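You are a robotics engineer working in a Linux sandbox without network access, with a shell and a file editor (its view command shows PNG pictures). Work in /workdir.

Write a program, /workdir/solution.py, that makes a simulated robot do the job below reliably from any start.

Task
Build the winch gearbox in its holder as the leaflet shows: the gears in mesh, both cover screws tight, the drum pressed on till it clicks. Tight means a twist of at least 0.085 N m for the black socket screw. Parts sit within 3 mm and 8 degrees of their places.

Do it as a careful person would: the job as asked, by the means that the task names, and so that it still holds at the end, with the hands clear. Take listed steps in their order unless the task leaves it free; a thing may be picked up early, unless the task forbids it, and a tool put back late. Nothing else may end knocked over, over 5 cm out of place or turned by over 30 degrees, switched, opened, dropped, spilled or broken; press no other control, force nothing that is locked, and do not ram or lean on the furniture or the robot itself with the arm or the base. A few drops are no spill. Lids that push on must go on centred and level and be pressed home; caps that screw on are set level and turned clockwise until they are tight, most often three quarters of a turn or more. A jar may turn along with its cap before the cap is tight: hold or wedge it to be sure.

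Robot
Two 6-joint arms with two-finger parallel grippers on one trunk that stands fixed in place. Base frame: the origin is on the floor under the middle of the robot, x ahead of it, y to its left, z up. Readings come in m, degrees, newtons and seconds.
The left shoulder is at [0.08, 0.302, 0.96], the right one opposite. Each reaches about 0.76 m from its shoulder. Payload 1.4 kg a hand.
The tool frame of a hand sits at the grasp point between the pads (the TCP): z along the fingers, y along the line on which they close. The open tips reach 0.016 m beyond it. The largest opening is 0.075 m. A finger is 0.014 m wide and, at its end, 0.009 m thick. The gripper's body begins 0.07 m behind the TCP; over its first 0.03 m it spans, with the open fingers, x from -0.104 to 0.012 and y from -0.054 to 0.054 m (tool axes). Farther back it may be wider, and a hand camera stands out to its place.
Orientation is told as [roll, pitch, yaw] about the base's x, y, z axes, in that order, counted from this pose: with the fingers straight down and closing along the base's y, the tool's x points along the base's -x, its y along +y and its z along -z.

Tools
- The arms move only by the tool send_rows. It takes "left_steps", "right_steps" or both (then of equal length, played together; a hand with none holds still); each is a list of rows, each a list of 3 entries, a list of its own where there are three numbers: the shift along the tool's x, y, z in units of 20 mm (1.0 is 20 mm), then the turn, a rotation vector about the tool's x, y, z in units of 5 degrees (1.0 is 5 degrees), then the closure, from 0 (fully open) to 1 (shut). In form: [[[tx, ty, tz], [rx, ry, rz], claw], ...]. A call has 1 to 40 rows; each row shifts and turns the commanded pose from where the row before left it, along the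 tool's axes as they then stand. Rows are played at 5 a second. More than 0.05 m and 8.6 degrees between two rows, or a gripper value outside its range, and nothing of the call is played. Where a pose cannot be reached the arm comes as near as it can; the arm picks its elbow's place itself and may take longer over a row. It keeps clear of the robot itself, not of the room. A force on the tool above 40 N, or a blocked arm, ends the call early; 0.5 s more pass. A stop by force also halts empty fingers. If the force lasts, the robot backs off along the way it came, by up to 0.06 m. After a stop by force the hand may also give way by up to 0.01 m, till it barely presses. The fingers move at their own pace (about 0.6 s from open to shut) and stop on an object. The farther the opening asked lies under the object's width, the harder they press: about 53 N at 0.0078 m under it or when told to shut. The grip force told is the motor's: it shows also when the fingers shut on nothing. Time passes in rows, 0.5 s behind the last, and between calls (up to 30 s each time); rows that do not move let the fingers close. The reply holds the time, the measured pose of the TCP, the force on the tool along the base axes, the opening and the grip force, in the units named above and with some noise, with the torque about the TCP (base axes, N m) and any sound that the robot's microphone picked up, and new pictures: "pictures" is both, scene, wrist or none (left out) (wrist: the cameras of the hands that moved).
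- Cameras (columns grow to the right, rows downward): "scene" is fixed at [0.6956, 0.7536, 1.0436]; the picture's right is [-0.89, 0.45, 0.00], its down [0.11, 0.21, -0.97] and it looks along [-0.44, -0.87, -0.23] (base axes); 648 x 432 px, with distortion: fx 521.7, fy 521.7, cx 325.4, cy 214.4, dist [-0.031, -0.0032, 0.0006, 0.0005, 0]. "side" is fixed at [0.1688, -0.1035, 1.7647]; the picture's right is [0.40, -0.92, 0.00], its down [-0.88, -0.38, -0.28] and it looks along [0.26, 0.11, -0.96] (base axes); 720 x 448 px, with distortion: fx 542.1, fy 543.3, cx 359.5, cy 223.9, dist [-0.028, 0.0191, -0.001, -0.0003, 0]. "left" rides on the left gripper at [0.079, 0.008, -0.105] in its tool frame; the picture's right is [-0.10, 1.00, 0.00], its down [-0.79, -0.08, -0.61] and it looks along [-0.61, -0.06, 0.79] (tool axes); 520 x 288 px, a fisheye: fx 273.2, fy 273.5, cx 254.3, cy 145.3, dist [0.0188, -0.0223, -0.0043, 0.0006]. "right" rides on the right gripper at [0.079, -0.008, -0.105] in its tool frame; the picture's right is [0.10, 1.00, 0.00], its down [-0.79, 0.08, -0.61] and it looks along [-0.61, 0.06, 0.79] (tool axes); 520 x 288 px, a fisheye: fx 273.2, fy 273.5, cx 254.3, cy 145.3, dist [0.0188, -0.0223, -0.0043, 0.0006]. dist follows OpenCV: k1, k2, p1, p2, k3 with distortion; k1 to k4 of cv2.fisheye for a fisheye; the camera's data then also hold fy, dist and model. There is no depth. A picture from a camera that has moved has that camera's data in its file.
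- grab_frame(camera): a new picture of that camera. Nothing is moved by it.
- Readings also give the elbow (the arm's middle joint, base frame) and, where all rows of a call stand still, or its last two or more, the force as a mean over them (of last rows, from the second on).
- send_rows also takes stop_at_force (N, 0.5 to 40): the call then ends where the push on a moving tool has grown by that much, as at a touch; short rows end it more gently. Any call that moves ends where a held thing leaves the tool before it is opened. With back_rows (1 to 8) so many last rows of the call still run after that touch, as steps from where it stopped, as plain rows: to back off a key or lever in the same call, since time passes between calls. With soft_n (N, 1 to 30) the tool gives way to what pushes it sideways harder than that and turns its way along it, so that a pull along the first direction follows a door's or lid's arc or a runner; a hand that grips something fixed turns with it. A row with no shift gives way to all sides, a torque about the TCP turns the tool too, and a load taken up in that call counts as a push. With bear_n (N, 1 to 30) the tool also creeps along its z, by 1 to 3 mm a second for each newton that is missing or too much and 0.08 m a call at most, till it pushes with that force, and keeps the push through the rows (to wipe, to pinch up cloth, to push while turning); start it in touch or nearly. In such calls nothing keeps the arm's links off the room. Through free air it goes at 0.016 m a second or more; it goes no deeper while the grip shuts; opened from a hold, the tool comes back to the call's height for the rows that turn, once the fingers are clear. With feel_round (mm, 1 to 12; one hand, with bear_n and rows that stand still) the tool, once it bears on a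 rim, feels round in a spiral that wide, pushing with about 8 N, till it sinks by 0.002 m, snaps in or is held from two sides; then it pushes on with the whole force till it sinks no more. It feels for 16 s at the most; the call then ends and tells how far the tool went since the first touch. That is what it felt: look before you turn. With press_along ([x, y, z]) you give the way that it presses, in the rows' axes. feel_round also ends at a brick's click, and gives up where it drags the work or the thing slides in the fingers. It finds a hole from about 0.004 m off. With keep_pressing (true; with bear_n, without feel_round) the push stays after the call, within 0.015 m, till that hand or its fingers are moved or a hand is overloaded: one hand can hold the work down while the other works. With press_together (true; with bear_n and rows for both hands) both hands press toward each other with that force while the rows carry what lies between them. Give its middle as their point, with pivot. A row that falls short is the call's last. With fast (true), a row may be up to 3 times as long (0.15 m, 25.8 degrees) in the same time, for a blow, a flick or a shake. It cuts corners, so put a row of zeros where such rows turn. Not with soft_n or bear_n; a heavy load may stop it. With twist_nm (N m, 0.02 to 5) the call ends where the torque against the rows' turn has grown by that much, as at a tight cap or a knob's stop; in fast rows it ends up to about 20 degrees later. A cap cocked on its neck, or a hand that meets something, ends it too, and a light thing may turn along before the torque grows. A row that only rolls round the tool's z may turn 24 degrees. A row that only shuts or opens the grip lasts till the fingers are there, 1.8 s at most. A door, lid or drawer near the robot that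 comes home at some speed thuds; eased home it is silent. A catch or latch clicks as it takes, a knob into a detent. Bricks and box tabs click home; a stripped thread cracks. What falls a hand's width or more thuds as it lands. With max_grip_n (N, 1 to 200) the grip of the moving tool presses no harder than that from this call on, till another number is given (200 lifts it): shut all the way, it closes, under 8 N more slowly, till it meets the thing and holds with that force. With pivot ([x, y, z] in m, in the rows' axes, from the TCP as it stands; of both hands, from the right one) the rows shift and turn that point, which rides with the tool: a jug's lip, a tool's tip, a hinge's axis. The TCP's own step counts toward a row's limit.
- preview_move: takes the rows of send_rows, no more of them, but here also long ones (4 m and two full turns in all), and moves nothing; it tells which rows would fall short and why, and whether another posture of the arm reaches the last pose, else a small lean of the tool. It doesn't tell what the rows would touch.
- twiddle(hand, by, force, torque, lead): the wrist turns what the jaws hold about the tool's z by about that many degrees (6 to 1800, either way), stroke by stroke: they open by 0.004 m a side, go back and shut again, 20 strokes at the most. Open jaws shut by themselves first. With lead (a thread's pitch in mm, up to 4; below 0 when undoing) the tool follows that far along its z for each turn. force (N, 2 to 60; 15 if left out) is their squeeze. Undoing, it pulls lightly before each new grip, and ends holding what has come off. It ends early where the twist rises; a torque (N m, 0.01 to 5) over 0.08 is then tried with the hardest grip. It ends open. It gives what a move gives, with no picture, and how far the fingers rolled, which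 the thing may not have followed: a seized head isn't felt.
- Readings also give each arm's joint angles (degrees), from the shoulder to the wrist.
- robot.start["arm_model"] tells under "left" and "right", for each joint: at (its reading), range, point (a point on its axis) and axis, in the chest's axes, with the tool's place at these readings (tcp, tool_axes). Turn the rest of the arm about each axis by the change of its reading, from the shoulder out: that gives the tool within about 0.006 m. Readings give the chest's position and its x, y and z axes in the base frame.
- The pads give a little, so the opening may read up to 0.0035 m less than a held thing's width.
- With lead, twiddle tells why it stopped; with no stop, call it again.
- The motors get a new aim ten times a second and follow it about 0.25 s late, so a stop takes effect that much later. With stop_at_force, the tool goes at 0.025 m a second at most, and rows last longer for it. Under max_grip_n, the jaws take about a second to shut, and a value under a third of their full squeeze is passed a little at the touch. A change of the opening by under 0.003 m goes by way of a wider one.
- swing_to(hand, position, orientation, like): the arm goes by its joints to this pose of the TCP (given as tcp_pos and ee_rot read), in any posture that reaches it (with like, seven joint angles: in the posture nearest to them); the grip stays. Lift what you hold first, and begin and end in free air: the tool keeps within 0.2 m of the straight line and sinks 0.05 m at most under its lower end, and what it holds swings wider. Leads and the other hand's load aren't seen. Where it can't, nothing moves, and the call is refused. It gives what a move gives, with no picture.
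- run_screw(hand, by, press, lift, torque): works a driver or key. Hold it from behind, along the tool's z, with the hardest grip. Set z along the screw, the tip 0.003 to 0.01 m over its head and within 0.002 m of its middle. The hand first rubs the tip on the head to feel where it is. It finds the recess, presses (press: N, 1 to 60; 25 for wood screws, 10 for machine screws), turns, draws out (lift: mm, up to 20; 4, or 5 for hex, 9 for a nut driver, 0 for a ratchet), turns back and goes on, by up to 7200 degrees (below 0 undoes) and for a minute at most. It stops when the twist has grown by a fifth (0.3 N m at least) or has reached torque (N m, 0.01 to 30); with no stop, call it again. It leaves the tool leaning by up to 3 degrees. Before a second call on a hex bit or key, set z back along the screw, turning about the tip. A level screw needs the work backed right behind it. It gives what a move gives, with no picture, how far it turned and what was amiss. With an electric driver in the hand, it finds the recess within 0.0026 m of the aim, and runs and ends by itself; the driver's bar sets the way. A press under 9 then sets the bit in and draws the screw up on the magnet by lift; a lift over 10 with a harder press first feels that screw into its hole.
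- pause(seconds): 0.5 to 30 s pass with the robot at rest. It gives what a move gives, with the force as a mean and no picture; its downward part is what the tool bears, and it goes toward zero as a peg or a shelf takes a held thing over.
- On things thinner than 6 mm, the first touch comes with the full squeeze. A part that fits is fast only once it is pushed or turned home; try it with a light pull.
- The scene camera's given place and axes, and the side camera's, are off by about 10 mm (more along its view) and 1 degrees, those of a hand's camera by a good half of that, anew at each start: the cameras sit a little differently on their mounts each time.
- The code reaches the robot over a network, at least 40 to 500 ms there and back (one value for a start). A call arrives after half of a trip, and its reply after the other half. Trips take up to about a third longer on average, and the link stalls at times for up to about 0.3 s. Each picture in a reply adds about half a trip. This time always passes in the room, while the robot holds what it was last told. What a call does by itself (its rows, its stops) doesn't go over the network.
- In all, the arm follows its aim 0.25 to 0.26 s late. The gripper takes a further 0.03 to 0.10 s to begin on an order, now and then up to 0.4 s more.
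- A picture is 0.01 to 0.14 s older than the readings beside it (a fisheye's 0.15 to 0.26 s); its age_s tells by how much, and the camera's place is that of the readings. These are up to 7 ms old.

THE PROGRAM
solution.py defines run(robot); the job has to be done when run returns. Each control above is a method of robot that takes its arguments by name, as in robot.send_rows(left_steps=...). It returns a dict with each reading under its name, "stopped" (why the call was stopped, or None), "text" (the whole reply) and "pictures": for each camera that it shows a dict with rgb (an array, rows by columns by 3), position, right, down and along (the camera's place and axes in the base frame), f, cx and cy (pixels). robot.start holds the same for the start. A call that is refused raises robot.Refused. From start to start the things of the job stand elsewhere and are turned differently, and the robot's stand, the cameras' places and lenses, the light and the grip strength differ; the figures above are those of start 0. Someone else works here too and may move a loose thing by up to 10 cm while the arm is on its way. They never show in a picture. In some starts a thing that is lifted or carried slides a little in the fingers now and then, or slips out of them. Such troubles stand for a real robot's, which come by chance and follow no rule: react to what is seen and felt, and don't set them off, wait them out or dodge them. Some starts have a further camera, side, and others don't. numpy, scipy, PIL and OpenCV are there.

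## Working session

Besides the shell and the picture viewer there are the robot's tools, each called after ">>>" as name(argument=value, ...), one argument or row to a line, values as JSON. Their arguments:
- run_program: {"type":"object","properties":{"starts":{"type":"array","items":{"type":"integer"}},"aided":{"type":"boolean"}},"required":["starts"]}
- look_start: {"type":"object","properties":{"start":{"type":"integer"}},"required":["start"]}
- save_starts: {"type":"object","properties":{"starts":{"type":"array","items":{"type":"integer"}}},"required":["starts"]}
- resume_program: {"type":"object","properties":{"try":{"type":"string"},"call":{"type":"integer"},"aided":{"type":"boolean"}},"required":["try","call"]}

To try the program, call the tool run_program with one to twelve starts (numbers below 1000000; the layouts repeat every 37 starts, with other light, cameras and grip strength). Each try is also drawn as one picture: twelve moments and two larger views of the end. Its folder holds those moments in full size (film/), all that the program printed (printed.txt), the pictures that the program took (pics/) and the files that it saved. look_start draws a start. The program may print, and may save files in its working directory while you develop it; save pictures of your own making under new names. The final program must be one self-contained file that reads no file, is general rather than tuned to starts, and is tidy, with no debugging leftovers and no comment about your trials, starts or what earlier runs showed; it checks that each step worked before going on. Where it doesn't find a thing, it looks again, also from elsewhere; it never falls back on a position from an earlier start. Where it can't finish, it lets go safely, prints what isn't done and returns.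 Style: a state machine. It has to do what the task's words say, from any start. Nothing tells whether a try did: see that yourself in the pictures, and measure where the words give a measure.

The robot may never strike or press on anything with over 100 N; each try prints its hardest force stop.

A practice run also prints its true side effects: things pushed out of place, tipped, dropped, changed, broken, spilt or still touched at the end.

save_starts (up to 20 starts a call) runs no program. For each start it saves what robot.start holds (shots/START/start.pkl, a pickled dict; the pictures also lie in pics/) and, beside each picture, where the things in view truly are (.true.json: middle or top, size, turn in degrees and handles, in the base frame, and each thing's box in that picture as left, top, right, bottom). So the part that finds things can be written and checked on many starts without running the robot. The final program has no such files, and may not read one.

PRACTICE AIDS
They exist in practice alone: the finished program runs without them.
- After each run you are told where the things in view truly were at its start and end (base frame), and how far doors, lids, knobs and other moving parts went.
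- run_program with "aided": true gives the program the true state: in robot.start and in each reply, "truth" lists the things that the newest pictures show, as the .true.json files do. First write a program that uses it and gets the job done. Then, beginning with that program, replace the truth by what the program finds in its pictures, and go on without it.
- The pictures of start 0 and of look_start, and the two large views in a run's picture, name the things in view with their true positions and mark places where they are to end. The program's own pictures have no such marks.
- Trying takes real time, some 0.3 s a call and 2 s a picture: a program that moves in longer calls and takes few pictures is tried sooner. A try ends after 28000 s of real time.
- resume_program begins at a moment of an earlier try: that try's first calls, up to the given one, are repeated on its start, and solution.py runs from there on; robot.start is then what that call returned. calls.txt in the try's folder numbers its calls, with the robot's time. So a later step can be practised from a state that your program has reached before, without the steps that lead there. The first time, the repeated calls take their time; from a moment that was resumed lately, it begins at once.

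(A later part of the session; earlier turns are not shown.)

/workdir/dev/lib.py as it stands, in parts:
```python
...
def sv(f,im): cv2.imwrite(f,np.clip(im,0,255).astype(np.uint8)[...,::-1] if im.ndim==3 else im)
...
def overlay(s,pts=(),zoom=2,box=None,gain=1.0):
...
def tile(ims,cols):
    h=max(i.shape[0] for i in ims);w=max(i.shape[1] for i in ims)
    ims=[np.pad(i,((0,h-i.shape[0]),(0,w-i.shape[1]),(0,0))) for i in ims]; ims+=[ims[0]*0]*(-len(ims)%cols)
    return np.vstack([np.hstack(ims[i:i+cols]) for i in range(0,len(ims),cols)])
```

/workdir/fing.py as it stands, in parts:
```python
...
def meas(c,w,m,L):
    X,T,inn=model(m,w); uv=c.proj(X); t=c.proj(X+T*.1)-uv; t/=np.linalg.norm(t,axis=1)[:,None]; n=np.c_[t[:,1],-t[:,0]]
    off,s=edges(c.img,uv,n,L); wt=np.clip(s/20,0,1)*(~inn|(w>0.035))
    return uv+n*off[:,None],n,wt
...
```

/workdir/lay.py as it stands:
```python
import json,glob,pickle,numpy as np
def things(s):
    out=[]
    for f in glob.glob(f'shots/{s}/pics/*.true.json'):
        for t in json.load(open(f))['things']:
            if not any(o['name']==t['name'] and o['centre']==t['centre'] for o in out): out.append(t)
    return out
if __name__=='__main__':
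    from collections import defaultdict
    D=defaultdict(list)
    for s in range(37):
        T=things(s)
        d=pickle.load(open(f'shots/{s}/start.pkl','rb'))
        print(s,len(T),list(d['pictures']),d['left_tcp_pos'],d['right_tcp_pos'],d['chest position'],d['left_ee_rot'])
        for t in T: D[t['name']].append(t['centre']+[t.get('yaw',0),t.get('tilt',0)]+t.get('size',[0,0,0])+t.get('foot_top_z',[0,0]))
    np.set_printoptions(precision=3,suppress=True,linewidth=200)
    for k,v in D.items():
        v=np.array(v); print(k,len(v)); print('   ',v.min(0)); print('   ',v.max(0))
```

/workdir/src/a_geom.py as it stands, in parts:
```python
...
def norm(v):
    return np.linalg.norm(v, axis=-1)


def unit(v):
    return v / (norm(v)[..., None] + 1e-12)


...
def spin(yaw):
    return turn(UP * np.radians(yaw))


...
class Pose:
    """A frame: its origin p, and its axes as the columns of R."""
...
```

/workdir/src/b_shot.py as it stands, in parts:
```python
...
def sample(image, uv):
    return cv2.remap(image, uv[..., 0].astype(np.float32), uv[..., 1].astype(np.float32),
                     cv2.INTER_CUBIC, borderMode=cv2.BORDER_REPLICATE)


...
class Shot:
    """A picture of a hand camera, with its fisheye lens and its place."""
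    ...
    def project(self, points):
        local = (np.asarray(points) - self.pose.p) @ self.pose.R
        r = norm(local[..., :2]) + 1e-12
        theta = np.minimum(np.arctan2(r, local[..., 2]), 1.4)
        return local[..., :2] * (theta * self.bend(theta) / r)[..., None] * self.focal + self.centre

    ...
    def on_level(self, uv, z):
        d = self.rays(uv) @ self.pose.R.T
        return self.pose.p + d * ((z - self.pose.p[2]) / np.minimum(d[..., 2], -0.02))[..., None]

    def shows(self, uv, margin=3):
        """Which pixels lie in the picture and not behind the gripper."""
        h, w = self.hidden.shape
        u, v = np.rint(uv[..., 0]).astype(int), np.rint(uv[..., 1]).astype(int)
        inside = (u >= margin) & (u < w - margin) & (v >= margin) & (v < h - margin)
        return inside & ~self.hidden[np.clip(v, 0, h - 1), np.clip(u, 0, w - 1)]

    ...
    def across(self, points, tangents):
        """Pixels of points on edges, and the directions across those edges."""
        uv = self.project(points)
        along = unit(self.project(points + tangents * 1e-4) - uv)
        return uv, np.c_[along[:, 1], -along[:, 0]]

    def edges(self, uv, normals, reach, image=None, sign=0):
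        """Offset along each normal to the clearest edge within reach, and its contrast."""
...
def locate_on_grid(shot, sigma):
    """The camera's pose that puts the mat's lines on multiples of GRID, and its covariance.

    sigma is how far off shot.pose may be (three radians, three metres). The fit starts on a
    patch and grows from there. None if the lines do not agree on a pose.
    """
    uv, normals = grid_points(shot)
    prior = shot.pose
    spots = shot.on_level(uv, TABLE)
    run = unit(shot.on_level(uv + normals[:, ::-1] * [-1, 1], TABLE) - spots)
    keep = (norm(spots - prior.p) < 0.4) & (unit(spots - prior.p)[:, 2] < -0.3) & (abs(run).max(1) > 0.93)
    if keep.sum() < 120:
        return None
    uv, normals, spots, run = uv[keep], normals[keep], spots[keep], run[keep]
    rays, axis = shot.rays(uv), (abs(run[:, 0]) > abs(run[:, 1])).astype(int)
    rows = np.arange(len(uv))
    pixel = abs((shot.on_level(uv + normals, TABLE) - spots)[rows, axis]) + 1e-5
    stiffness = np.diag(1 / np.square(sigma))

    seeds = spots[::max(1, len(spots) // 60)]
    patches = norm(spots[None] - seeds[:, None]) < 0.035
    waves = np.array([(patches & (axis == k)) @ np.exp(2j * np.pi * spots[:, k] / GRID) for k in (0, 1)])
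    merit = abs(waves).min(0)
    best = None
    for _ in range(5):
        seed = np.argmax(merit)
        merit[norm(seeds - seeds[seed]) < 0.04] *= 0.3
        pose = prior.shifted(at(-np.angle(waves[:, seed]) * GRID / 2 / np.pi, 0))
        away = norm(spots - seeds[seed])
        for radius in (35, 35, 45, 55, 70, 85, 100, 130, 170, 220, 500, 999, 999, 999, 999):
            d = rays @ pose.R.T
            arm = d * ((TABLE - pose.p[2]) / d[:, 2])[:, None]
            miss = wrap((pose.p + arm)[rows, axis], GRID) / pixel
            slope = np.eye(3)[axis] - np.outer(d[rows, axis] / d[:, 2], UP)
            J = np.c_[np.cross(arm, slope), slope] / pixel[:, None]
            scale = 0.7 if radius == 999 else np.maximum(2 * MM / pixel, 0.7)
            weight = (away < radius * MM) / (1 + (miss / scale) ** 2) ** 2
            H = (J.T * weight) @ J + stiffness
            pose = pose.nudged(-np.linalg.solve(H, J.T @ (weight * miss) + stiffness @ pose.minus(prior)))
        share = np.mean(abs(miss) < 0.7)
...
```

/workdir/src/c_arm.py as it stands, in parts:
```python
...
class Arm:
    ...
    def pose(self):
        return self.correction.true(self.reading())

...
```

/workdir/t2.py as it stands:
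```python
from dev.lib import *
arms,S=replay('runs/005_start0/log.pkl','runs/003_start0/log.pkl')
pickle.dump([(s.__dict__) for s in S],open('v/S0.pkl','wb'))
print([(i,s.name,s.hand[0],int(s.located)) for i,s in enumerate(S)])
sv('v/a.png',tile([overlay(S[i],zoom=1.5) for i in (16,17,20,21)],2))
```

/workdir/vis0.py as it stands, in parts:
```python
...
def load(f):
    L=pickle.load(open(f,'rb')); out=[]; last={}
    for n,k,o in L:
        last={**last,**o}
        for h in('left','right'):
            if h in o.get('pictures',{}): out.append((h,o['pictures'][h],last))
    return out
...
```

View /workdir/v/a.png

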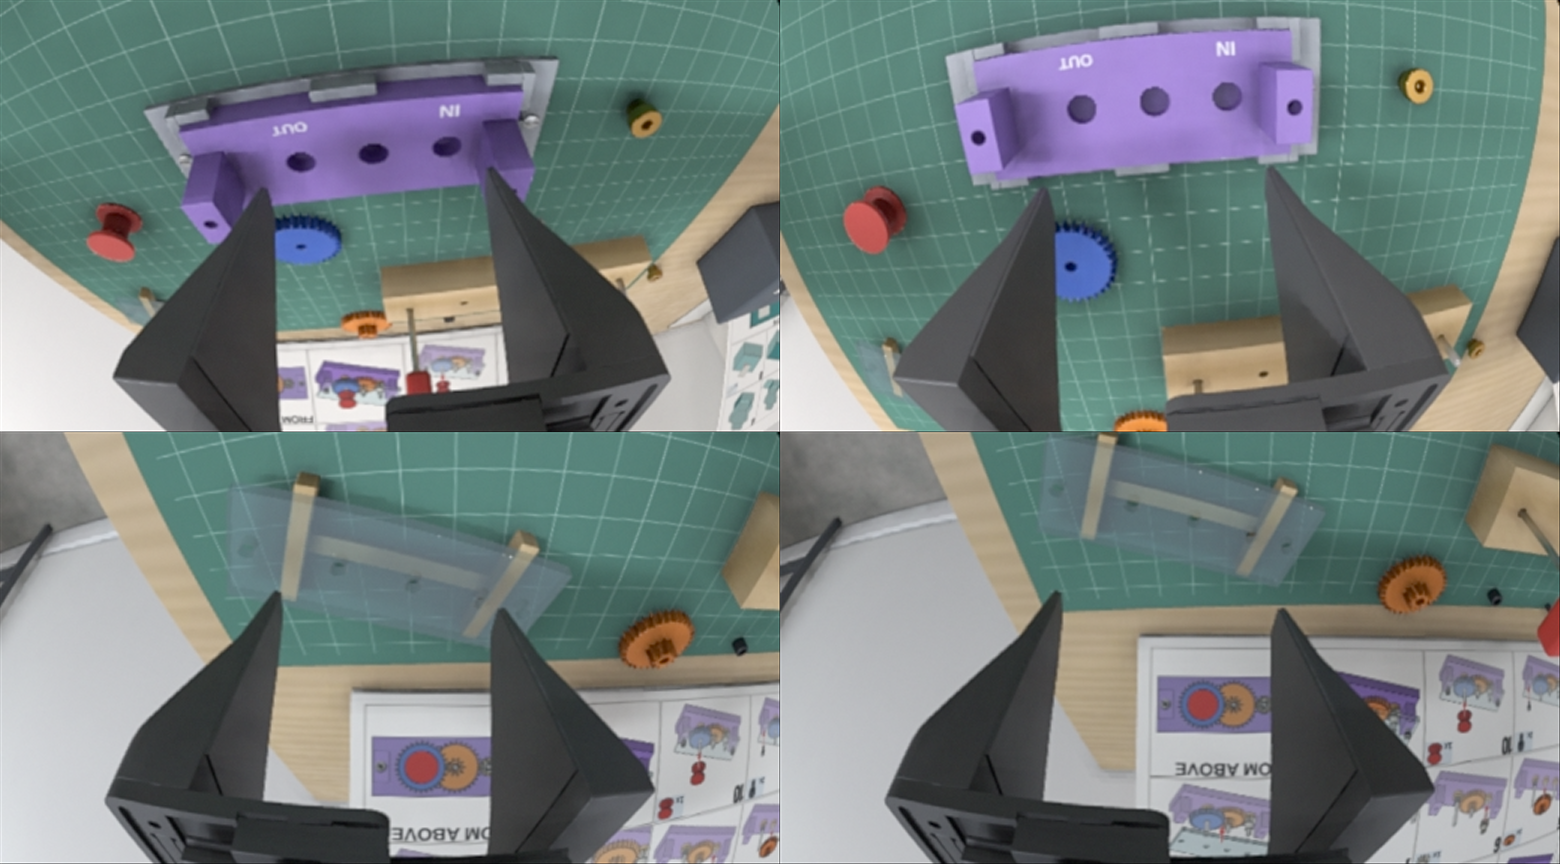

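```bash
cd /workdir; cat >> dev/lib.py <<'E'
def load_shots(f):
    out=[]
    for d in pickle.load(open(f,'rb')):
        s=Shot.__new__(Shot); s.__dict__=d; out.append(s)
    return out
def ortho(s,c,half,z,res=0.2e-3,gain=1.):
    """picture laid on the level z, x up, y left"""
    xs=c[0]+np.arange(half[0],-half[0],-res); ys=c[1]+np.arange(half[1],-half[1],-res)
    P=np.stack(np.broadcast_arrays(xs[:,None],ys[None],z),-1)
    return np.clip((np.clip(sample(s.rgb,s.project(P)),0,255)/255)**.75*255*gain,0,255).astype(np.uint8)
E
cat > t3.py <<'E'
from dev.lib import *
S=load_shots('v/S0.pkl')
sv('v/a.png',tile([overlay(S[i],zoom=1) for i in (2,3,4,5,6,7,8,9,10,11,28,29,30,31,32,33,34,35,36,37)],4))
for i in (16,17): print(S[i].pose.p)
import lay
print([t for t in lay.things(0) if 'case' in t['name']])
E
python3 t3.py
```

```text
[0.1969 0.073  0.8675]
[0.2875 0.0672 0.9215]
[]
```

View /workdir/v/a.png

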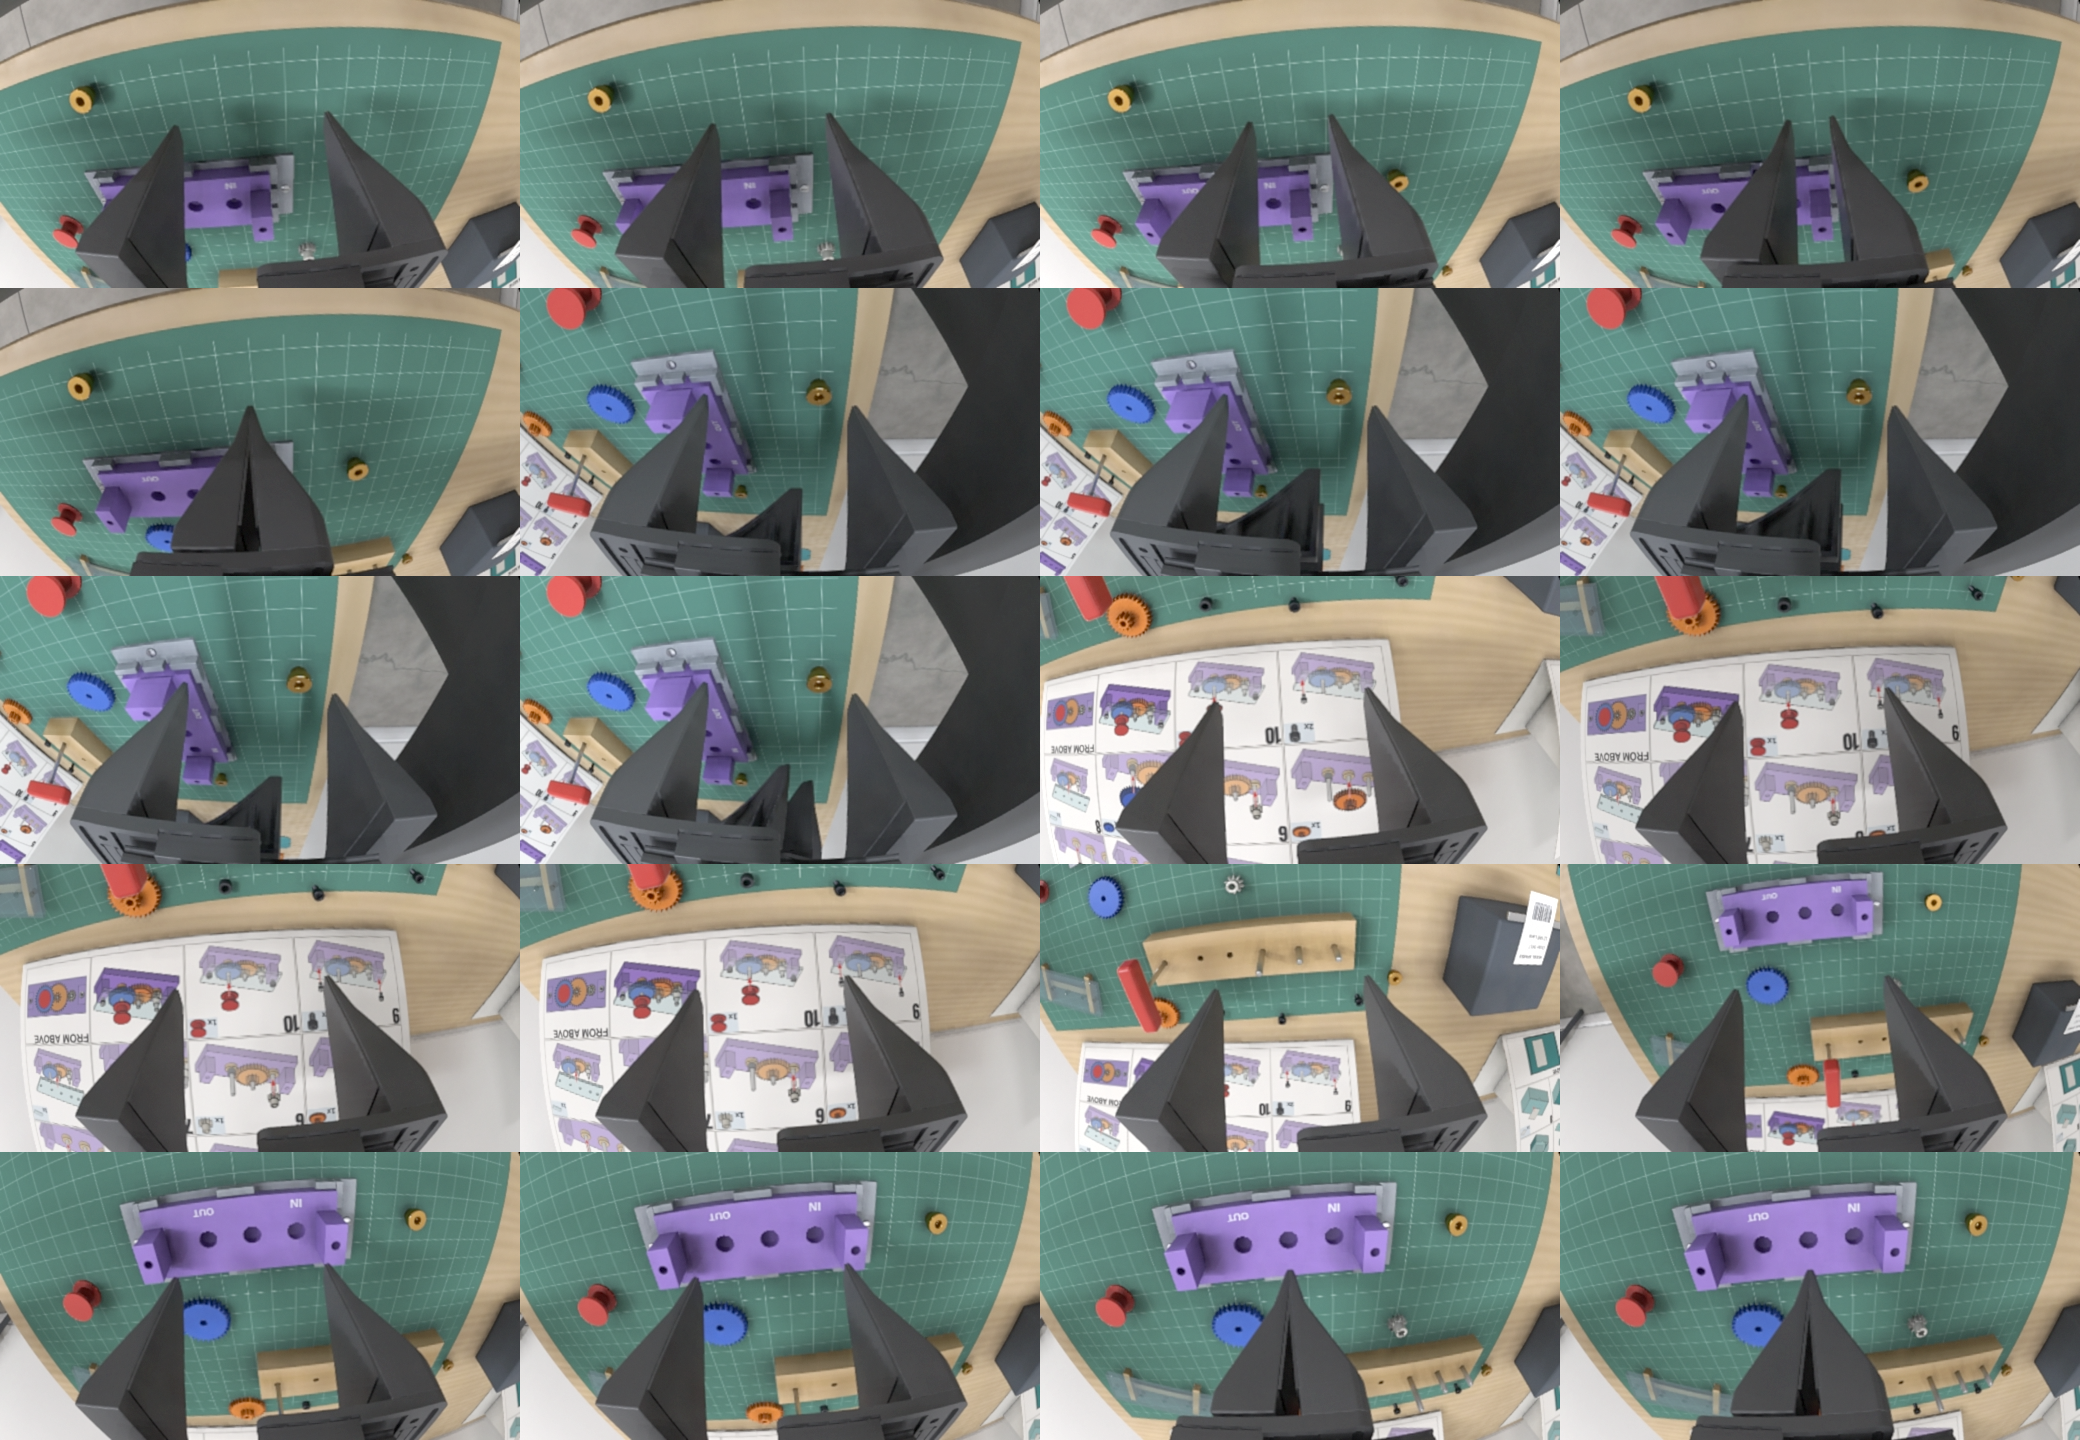

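```bash
cd /workdir; cat > dev/meas.py <<'E'
from dev.lib import *
def ring(c,r,n=24,a0=0,a1=360):
    a=np.radians(np.linspace(a0,a1,n,endpoint=(a1-a0)<360)); return np.array(c)+r*np.c_[np.cos(a),np.sin(a),0*a],np.c_[-np.sin(a),np.cos(a),0*a]
def seg(a,b,n=10):
    a,b=np.array(a,float),np.array(b,float); t=np.linspace(.1,.9,n)[:,None]; return a+(b-a)*t,np.tile(unit(b-a),(n,1))
def cat(L): return np.concatenate([l[0] for l in L]),np.concatenate([l[1] for l in L])
def fit(model,P,shots,sig,reaches=(6,4,3,2,2,1.5,1.5),verbose=True):
    keys=list(P); x0=np.array([P[k] for k in keys],float); x=x0.copy(); S=np.diag([1/sig.get(k,3.)**2 for k in keys])
    for reach in reaches:
        H=S.copy(); g=-S@(x-x0); res=[]
        for s in shots:
            f=lambda x:model(dict(zip(keys,x)),s)
            p,t=f(x); uv,n=s.across(p,t); off,st=s.edges(uv,n,reach)
            J=np.array([((s.project(f(x+np.eye(len(x))[k]*1e-3)[0])-uv)*n).sum(1)/1e-3 for k in range(len(x))]).T
            w=s.shows(uv)*np.clip(st/10,0,1)**2/(1+(off*3/reach)**2)**2*4
            H+=(J.T*w)@J; g+=J.T@(w*off); res.append(np.sqrt((w*off**2).sum()/w.sum()))
        x=x+np.linalg.solve(H,g)
    if verbose: print({k:(round(float(a),2),round(float(b),2)) for k,a,b in zip(keys,x,np.sqrt(np.diag(np.linalg.inv(H))))},np.round(res,2))
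    return dict(zip(keys,x))
def crop(s,pts,zoom=4,m=10,gain=1.,show=True):
    uv=s.project(pts); lo,hi=uv.min(0)-m,uv.max(0)+m
    return overlay(s,[(pts,(255,255,0))] if show else [],zoom,(*lo,*hi),gain)
E
cat > t3.py <<'E'
from dev.meas import *
S=load_shots('v/S0.pkl')
s=S[17]
print(s.on_level(np.array([[301,109],[374,101],[447,96.]])/1.5,.756), s.on_level(np.array([[198,137],[514,107.]])/1.5,.782))
def model(P,s):
    F=Pose([P['x']*MM,P['y']*MM,0],spin(P['yaw'])); L=[]
    for k in 'abc': L.append(ring([0,P[k],P['zb']],P['r']))
    for k in 'de': L.append(ring([0,P[k],P['zp']],P['rs'],16))
    for sx in (-1,1):
        L.append(seg([sx*P['w'],-45,P['zb']],[sx*P['w'],45,P['zb']],30))
        L.append(seg([-P['w'],sx*P['l'],P['zb']],[-15,sx*P['l'],P['zb']],6))
        for sy,yi,yo in ((1,P['p1'],P['p2']),(-1,P['p3'],P['p4'])):
            L.append(seg([sx*P['pw'],yi,P['zp']],[sx*P['pw'],yo,P['zp']]))
    for k in ('p1','p2','p3','p4'): L.append(seg([-P['pw'],P[k],P['zp']],[P['pw'],P[k],P['zp']]))
    p,t=cat(L); return F@(p*MM),t@F.R.T
P=dict(x=331,y=60,yaw=0,zb=756,zp=782,a=34,b=4,c=-26,d=58,e=-58,r=6,rs=2.5,w=27,l=66,pw=13,p1=50,p2=66,p3=-50,p4=-66)
c=s.on_level(np.array([[198,137],[514,107.]])/1.5,.782).mean(0); P['x'],P['y']=c[:2]*1e3
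sh=[S[i] for i in (16,17,34,36)]
P=fit(model,P,sh,{})
sv('v/a.png',tile([crop(s,model(P,s)[0],2.5) for s in sh],2))
E
python3 t3.py
```

```text
[[0.3201 0.038  0.756 ]
 [0.32   0.0681 0.756 ]
 [0.3201 0.0981 0.756 ]] [[0.3199 0.0024 0.782 ]
 [0.32   0.1179 0.782 ]]
{'x': (320.21, 0.03), 'y': (60.23, 0.06), 'yaw': (-0.01, 0.03), 'zb': (755.61, 0.06), 'zp': (781.41, 0.07), 'a': (37.99, 0.08), 'b': (7.97, 0.08), 'c': (-22.06, 0.08), 'd': (57.95, 0.1), 'e': (-58.2, 0.1), 'r': (6.04, 0.02), 'rs': (2.77, 0.04), 'w': (27.08, 0.03), 'l': (66.01, 0.07), 'pw': (13.94, 0.04), 'p1': (51.06, 0.09), 'p2': (64.93, 0.09), 'p3': (-51.19, 0.09), 'p4': (-65.16, 0.09)} [0.15 0.17 0.14 0.12]
```

View /workdir/v/a.png

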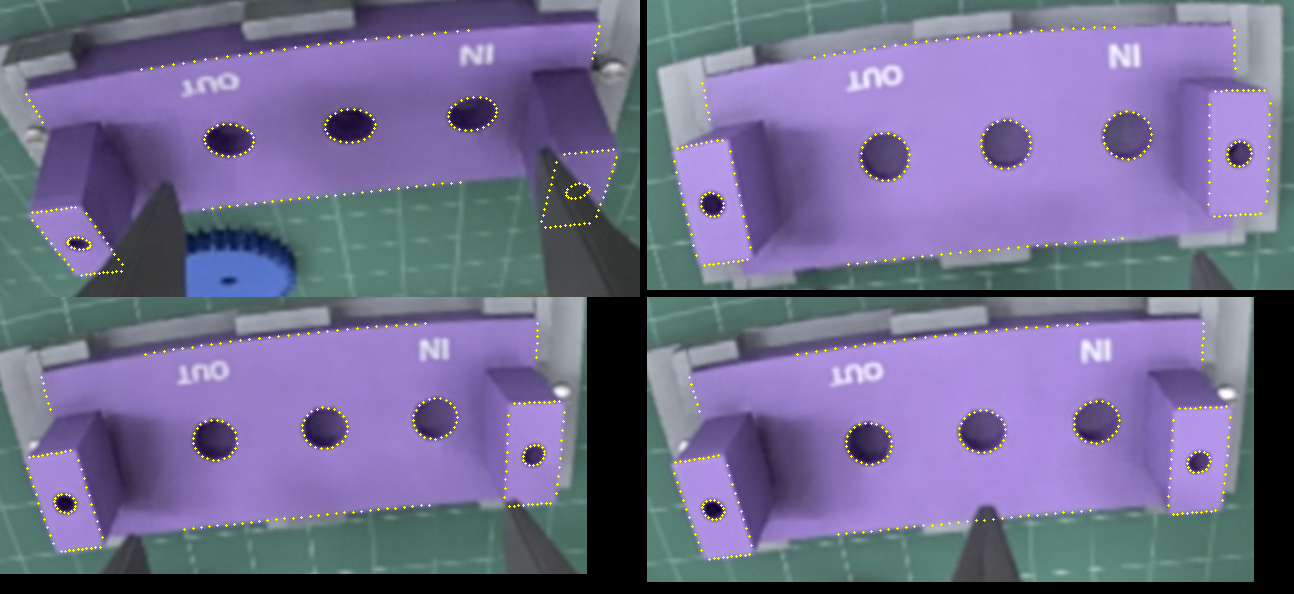

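```bash
cd /workdir
sed -i 's/^GRID = /MAT = TABLE + 0.5 * MM              # height of the cutting mat'"'"'s face\nGRID = /' src/a_geom.py
sed -i 's/shot.on_level(uv, TABLE)/shot.on_level(uv, MAT)/; s/\[-1, 1\], TABLE)/[-1, 1], MAT)/; s/uv + normals, TABLE)/uv + normals, MAT)/; s/((TABLE - pose.p\[2\])/((MAT - pose.p[2])/' src/b_shot.py; grep -n "TABLE\|MAT" src/b_shot.py
python3 t2.py >/dev/null
cat > t3.py <<'E'
from dev.meas import *
S=load_shots('v/S0.pkl')
ims=[]
for i,c,r in ((12,(.326,.185,.747),.012),(13,(.426,.151,.749),.014),(15,(.585,.181,.748),.012),(15,(.565,.271,.748),.012),(22,(.575,.107,.744),.012),(18,(.371,-.098,.751),.022),(19,(.411,.008,.744),.028),(22,(.568,.03,.749),.028),(14,(.49,.205,.777),.03),(9,(.232,.001,.747),.012),(36,(.426,.151,.749),.014),(16,(.371,-.098,.751),.022)):
    s=S[i]; uv=s.project(np.array(c)); h=r/norm(np.array(c)-s.pose.p)*273*1.1
    ims.append(overlay(s,[],170/h,(uv[0]-h,uv[1]-h,uv[0]+h,uv[1]+h)))
sv('v/a.png',tile(ims,4))
E
python3 t3.py
```

```text
128:    spots = shot.on_level(uv, MAT)
129:    run = unit(shot.on_level(uv + normals[:, ::-1] * [-1, 1], MAT) - spots)
136:    pixel = abs((shot.on_level(uv + normals, MAT) - spots)[rows, axis]) + 1e-5
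151:            arm = d * ((MAT - pose.p[2]) / d[:, 2])[:, None]
```

View /workdir/v/a.png

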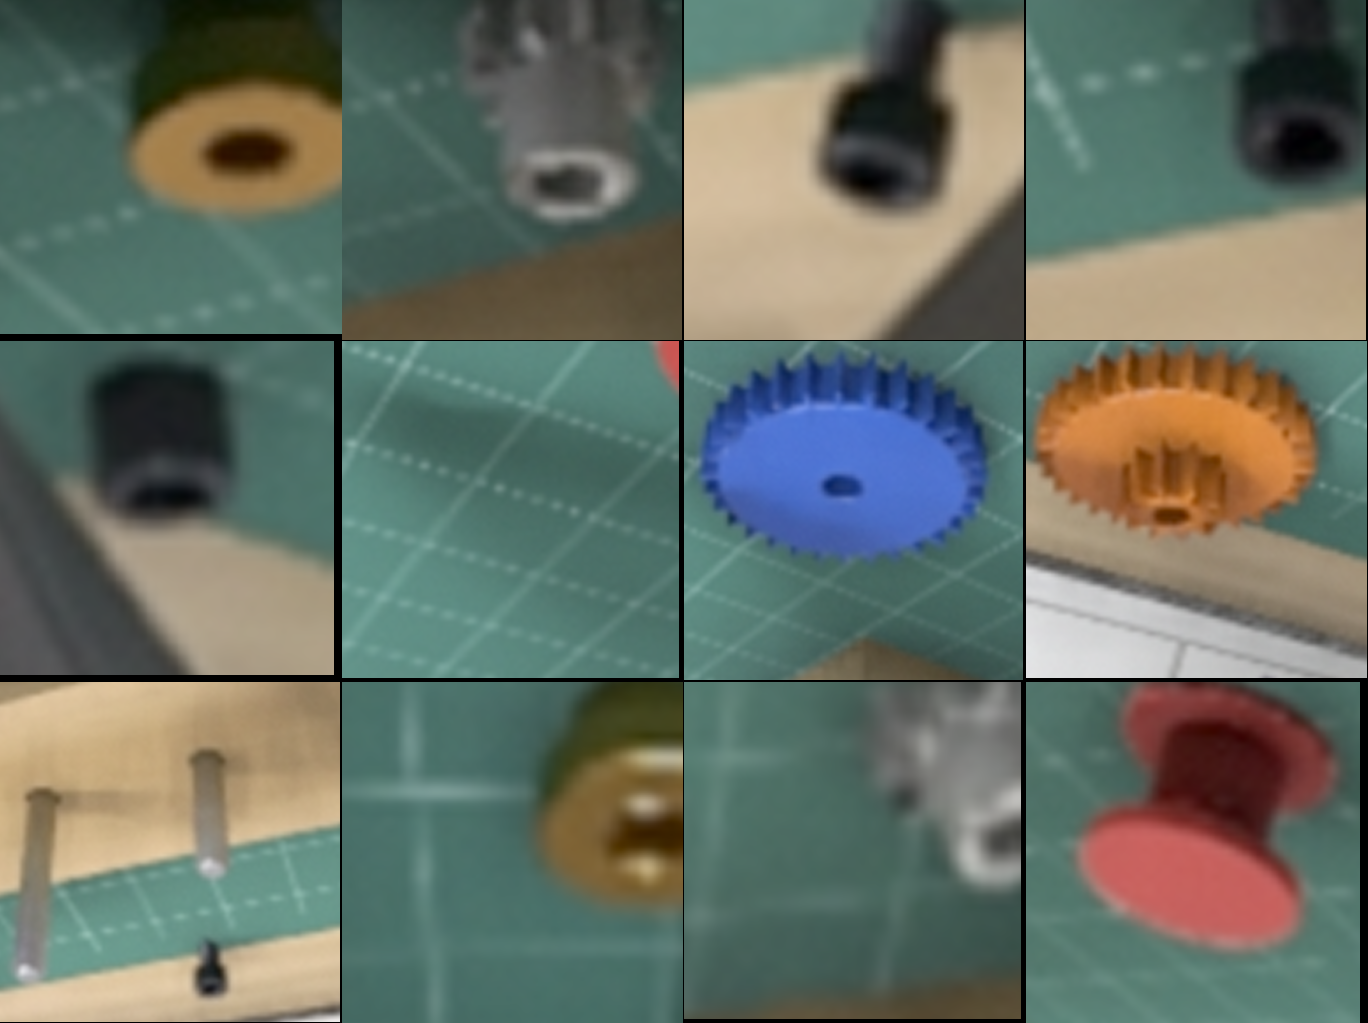

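```bash
cd /workdir; cat >> dev/meas.py <<'E'
def turned(cyls,rings,c,eye,n=24):
    """cyls (r,z0,z1) in mm about c (m)"""
    e=(eye-c)/MM; L=[]; az=np.arctan2(e[1],e[0])
    for r,z0,z1 in cyls:
        L+= [ring([0,0,z0],r,n),ring([0,0,z1],r,n)]
        for sg in (-1,1):
            a=az+sg*np.arccos(r/norm(e[:2])); L.append(seg([r*np.cos(a),r*np.sin(a),z0],[r*np.cos(a),r*np.sin(a),z1],5))
    L+=[ring([0,0,z],r,n) for r,z in rings]
    p,t=cat(L); d=e-p; vis=np.ones(len(p),bool)
    for r,z0,z1 in cyls:
        t0,t1=np.maximum((z0+.05-p[:,2])/d[:,2],0),(z1-.05-p[:,2])/d[:,2]
        ts=np.clip(-(p[:,:2]*d[:,:2]).sum(1)/(d[:,:2]**2).sum(1),t0,t1)
        vis&=~((t1>t0)&(norm(p[:,:2]+ts[:,None]*d[:,:2])<r-.1))
    return c+p*MM,t,vis
def fit_turned(f,P,shots,sig={},**k):
    vis={id(s):turned(*f(P),np.array([P['x'],P['y'],740])*MM,s.pose.p)[2] for s in shots}
    def model(P,s):
        p,t,_=turned(*f(P),np.array([P['x'],P['y'],740])*MM,s.pose.p); return p[vis[id(s)]],t[vis[id(s)]]
    P=fit(model,P,shots,sig,**k)
    return P,[crop(s,model(P,s)[0],260/(np.ptp(s.project(model(P,s)[0]),axis=0).max()+12),6,1.3) for s in shots]
E
cat > t3.py <<'E'
from dev.meas import *
S=load_shots('v/S0.pkl')
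dx,dy=1,5
ims=[]
def go(f,P,idx,sig={}):
    P['x']+=dx;P['y']+=dy
    P,_=fit_turned(f,P,[S[i] for i in idx],{k:(5 if k in 'xy' else .05) for k in P},verbose=False,reaches=(10,8,6,4))
    P,im=fit_turned(f,P,[S[i] for i in idx],sig,reaches=(4,3,2,2,1.5,1.5)); ims.extend(im[:2])
print(S[17].on_level(np.array([[637,86.]])/1.5,.7535))
go(lambda P:([(P['rb'],0,P['hb']),(P['rf'],P['hb'],P['h'])],[(P['ri'],P['h'])]),dict(x=326,y=185,rb=6,hb=9.5,rf=8.5,h=13.5,ri=3.2),(12,16,17,34))
go(lambda P:([(P['rf'],0,P['hb']),(P['rb'],P['hb'],P['h'])],[(P['ri'],P['h'])]),dict(x=426,y=151,rb=5.5,hb=9,rf=8,h=18,ri=3.2),(13,36))
go(lambda P:([(P['rb'],0,P['hb']),(P['rf'],P['hb'],P['h'])],[]),dict(x=585,y=181,rb=3,hb=10,rf=5,h=16),(15,28,29,30))
go(lambda P:([(P['rb'],0,P['h'])],[]),dict(x=575,y=107,rb=5.5,h=9),(22,20,21))
go(lambda P:([(P['rf'],0,P['h1']),(P['rb'],P['h1'],P['h2']),(P['rf'],P['h2'],P['h'])],[]),dict(x=371,y=-98,rb=8,rf=15,h1=2,h2=20,h=22),(16,17,34))
sv('v/a.png',tile(ims,5))
E
python3 t3.py
```

```text
[[0.3167 0.1937 0.7535]]
{'x': (326.51, 0.11), 'y': (188.72, 0.11), 'rb': (6.87, 0.18), 'hb': (9.75, 0.31), 'rf': (8.93, 0.09), 'h': (13.45, 0.13), 'ri': (3.71, 0.12)} [0.26 0.24 0.24 0.32]
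{'x': (428.26, 0.22), 'y': (155.35, 0.1), 'rb': (5.56, 0.11), 'hb': (9.59, 0.24), 'rf': (7.61, 0.13), 'h': (17.72, 0.21), 'ri': (3.12, 0.23)} [0.24 0.28]
{'x': (582.78, 0.2), 'y': (185.37, 0.11), 'rb': (3.48, 0.17), 'hb': (9.91, 0.26), 'rf': (4.97, 0.12), 'h': (15.38, 0.28)} [0.28 0.31 0.23 0.23]
{'x': (576.55, 0.29), 'y': (110.63, 0.32), 'rb': (4.97, 0.2), 'h': (6.16, 0.27)} [0.26 0.24 0.19]
{'x': (368.69, 0.19), 'y': (-91.28, 0.3), 'rb': (7.98, 0.21), 'rf': (14.58, 0.13), 'h1': (1.83, 0.29), 'h2': (19.11, 0.41), 'h': (22.36, 0.32)} [0.25 0.29 0.25]
```

View /workdir/v/a.png

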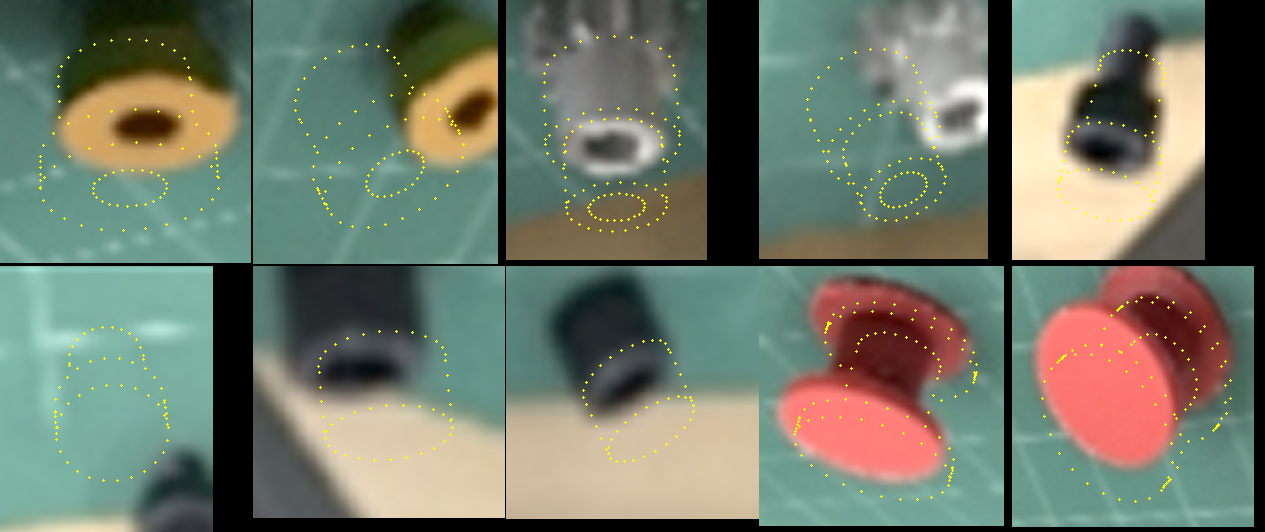

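```bash
cd /workdir; sed -i 's/^dx,dy=1,5/dx,dy=-9.7,9.5/' t3.py; python3 t3.py
```

```text
[[0.3167 0.1937 0.7535]]
{'x': (316.69, 0.05), 'y': (195.27, 0.04), 'rb': (5.32, 0.13), 'hb': (7.88, 0.16), 'rf': (8.27, 0.04), 'h': (13.49, 0.06), 'ri': (3.11, 0.05)} [0.18 0.19 0.22 0.15]
{'x': (415.99, 0.12), 'y': (160.54, 0.06), 'rb': (5.33, 0.07), 'hb': (9.02, 0.17), 'rf': (7.5, 0.1), 'h': (17.97, 0.1), 'ri': (2.82, 0.08)} [0.2  0.22]
{'x': (575.33, 0.08), 'y': (191.08, 0.05), 'rb': (2.73, 0.09), 'hb': (10.34, 0.16), 'rf': (4.63, 0.05), 'h': (15.38, 0.12)} [0.16 0.53 0.16 0.18]
{'x': (565.06, 0.25), 'y': (114.01, 0.4), 'rb': (5.84, 0.16), 'h': (9.0, 0.4)} [0.24 0.21 0.2 ]
{'x': (361.32, 0.09), 'y': (-88.54, 0.11), 'rb': (8.54, 0.11), 'rf': (15.12, 0.05), 'h1': (2.11, 0.16), 'h2': (21.73, 0.15), 'h': (21.94, 0.14)} [0.17 0.15 0.13]
```

View /workdir/v/a.png

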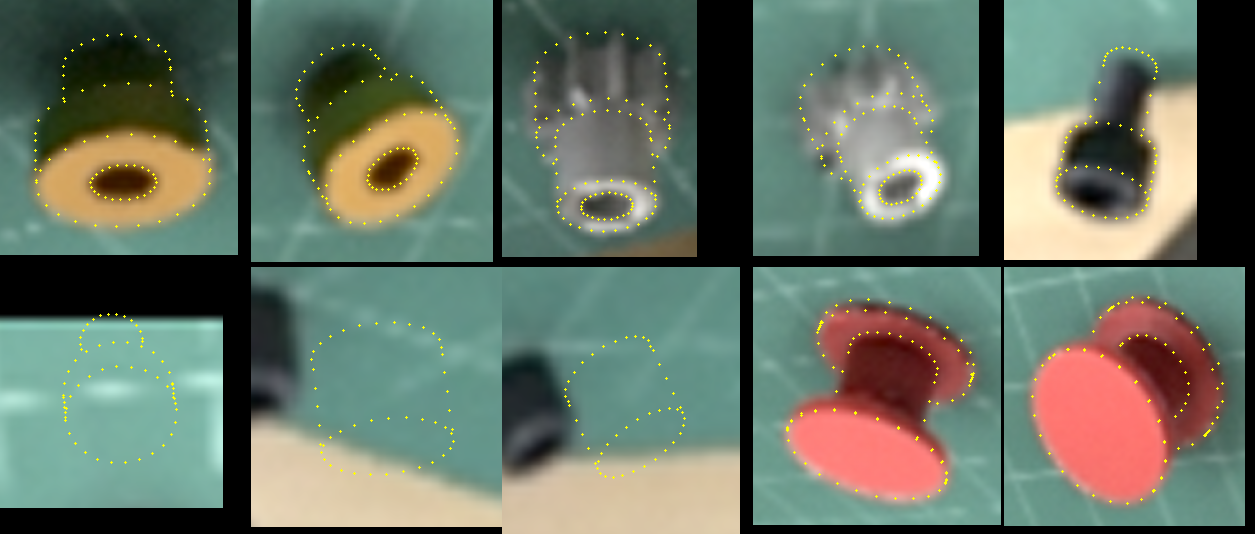

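```bash
cd /workdir; df -h /workdir | tail -1; cat runs/005_start0/calls.txt | head -8; cat runs/007_start0/printed.txt | tail -5
cat > t3.py <<'E'
from dev.meas import *
S=load_shots('v/S0.pkl')
print(S[19].on_level(S[19].project(np.array([.411,.008,.749])),.749))
ims=[ortho(S[19],(.421,-.002),(.03,.03),.749,.15e-3),ortho(S[22],(.578,.02),(.03,.03),.749,.15e-3),ortho(S[17],(.401,.018),(.03,.03),.749,.15e-3),ortho(S[21],(.578,.02),(.03,.03),.758,.15e-3)]
a=tile(ims,4)
b=tile([np.rot90(ortho(S[i],(.52,-.125),(.06,.08),.756,.2e-3,1.2),0) for i in (20,21)],2)
sv('v/a.png',tile([a,b],1)[np.r_[0:400,600:1200]])
E
python3 t3.py
```

```text
/dev/vda        252G  1.8G   80G   3% /
1 2.8 s send_rows
2 4.9 s send_rows
3 7.0 s send_rows
4 8.9 s send_rows
5 10.8 s send_rows
6 12.7 s send_rows
7 14.6 s send_rows
8 17.3 s send_rows
[0.411 0.008 0.749]
```

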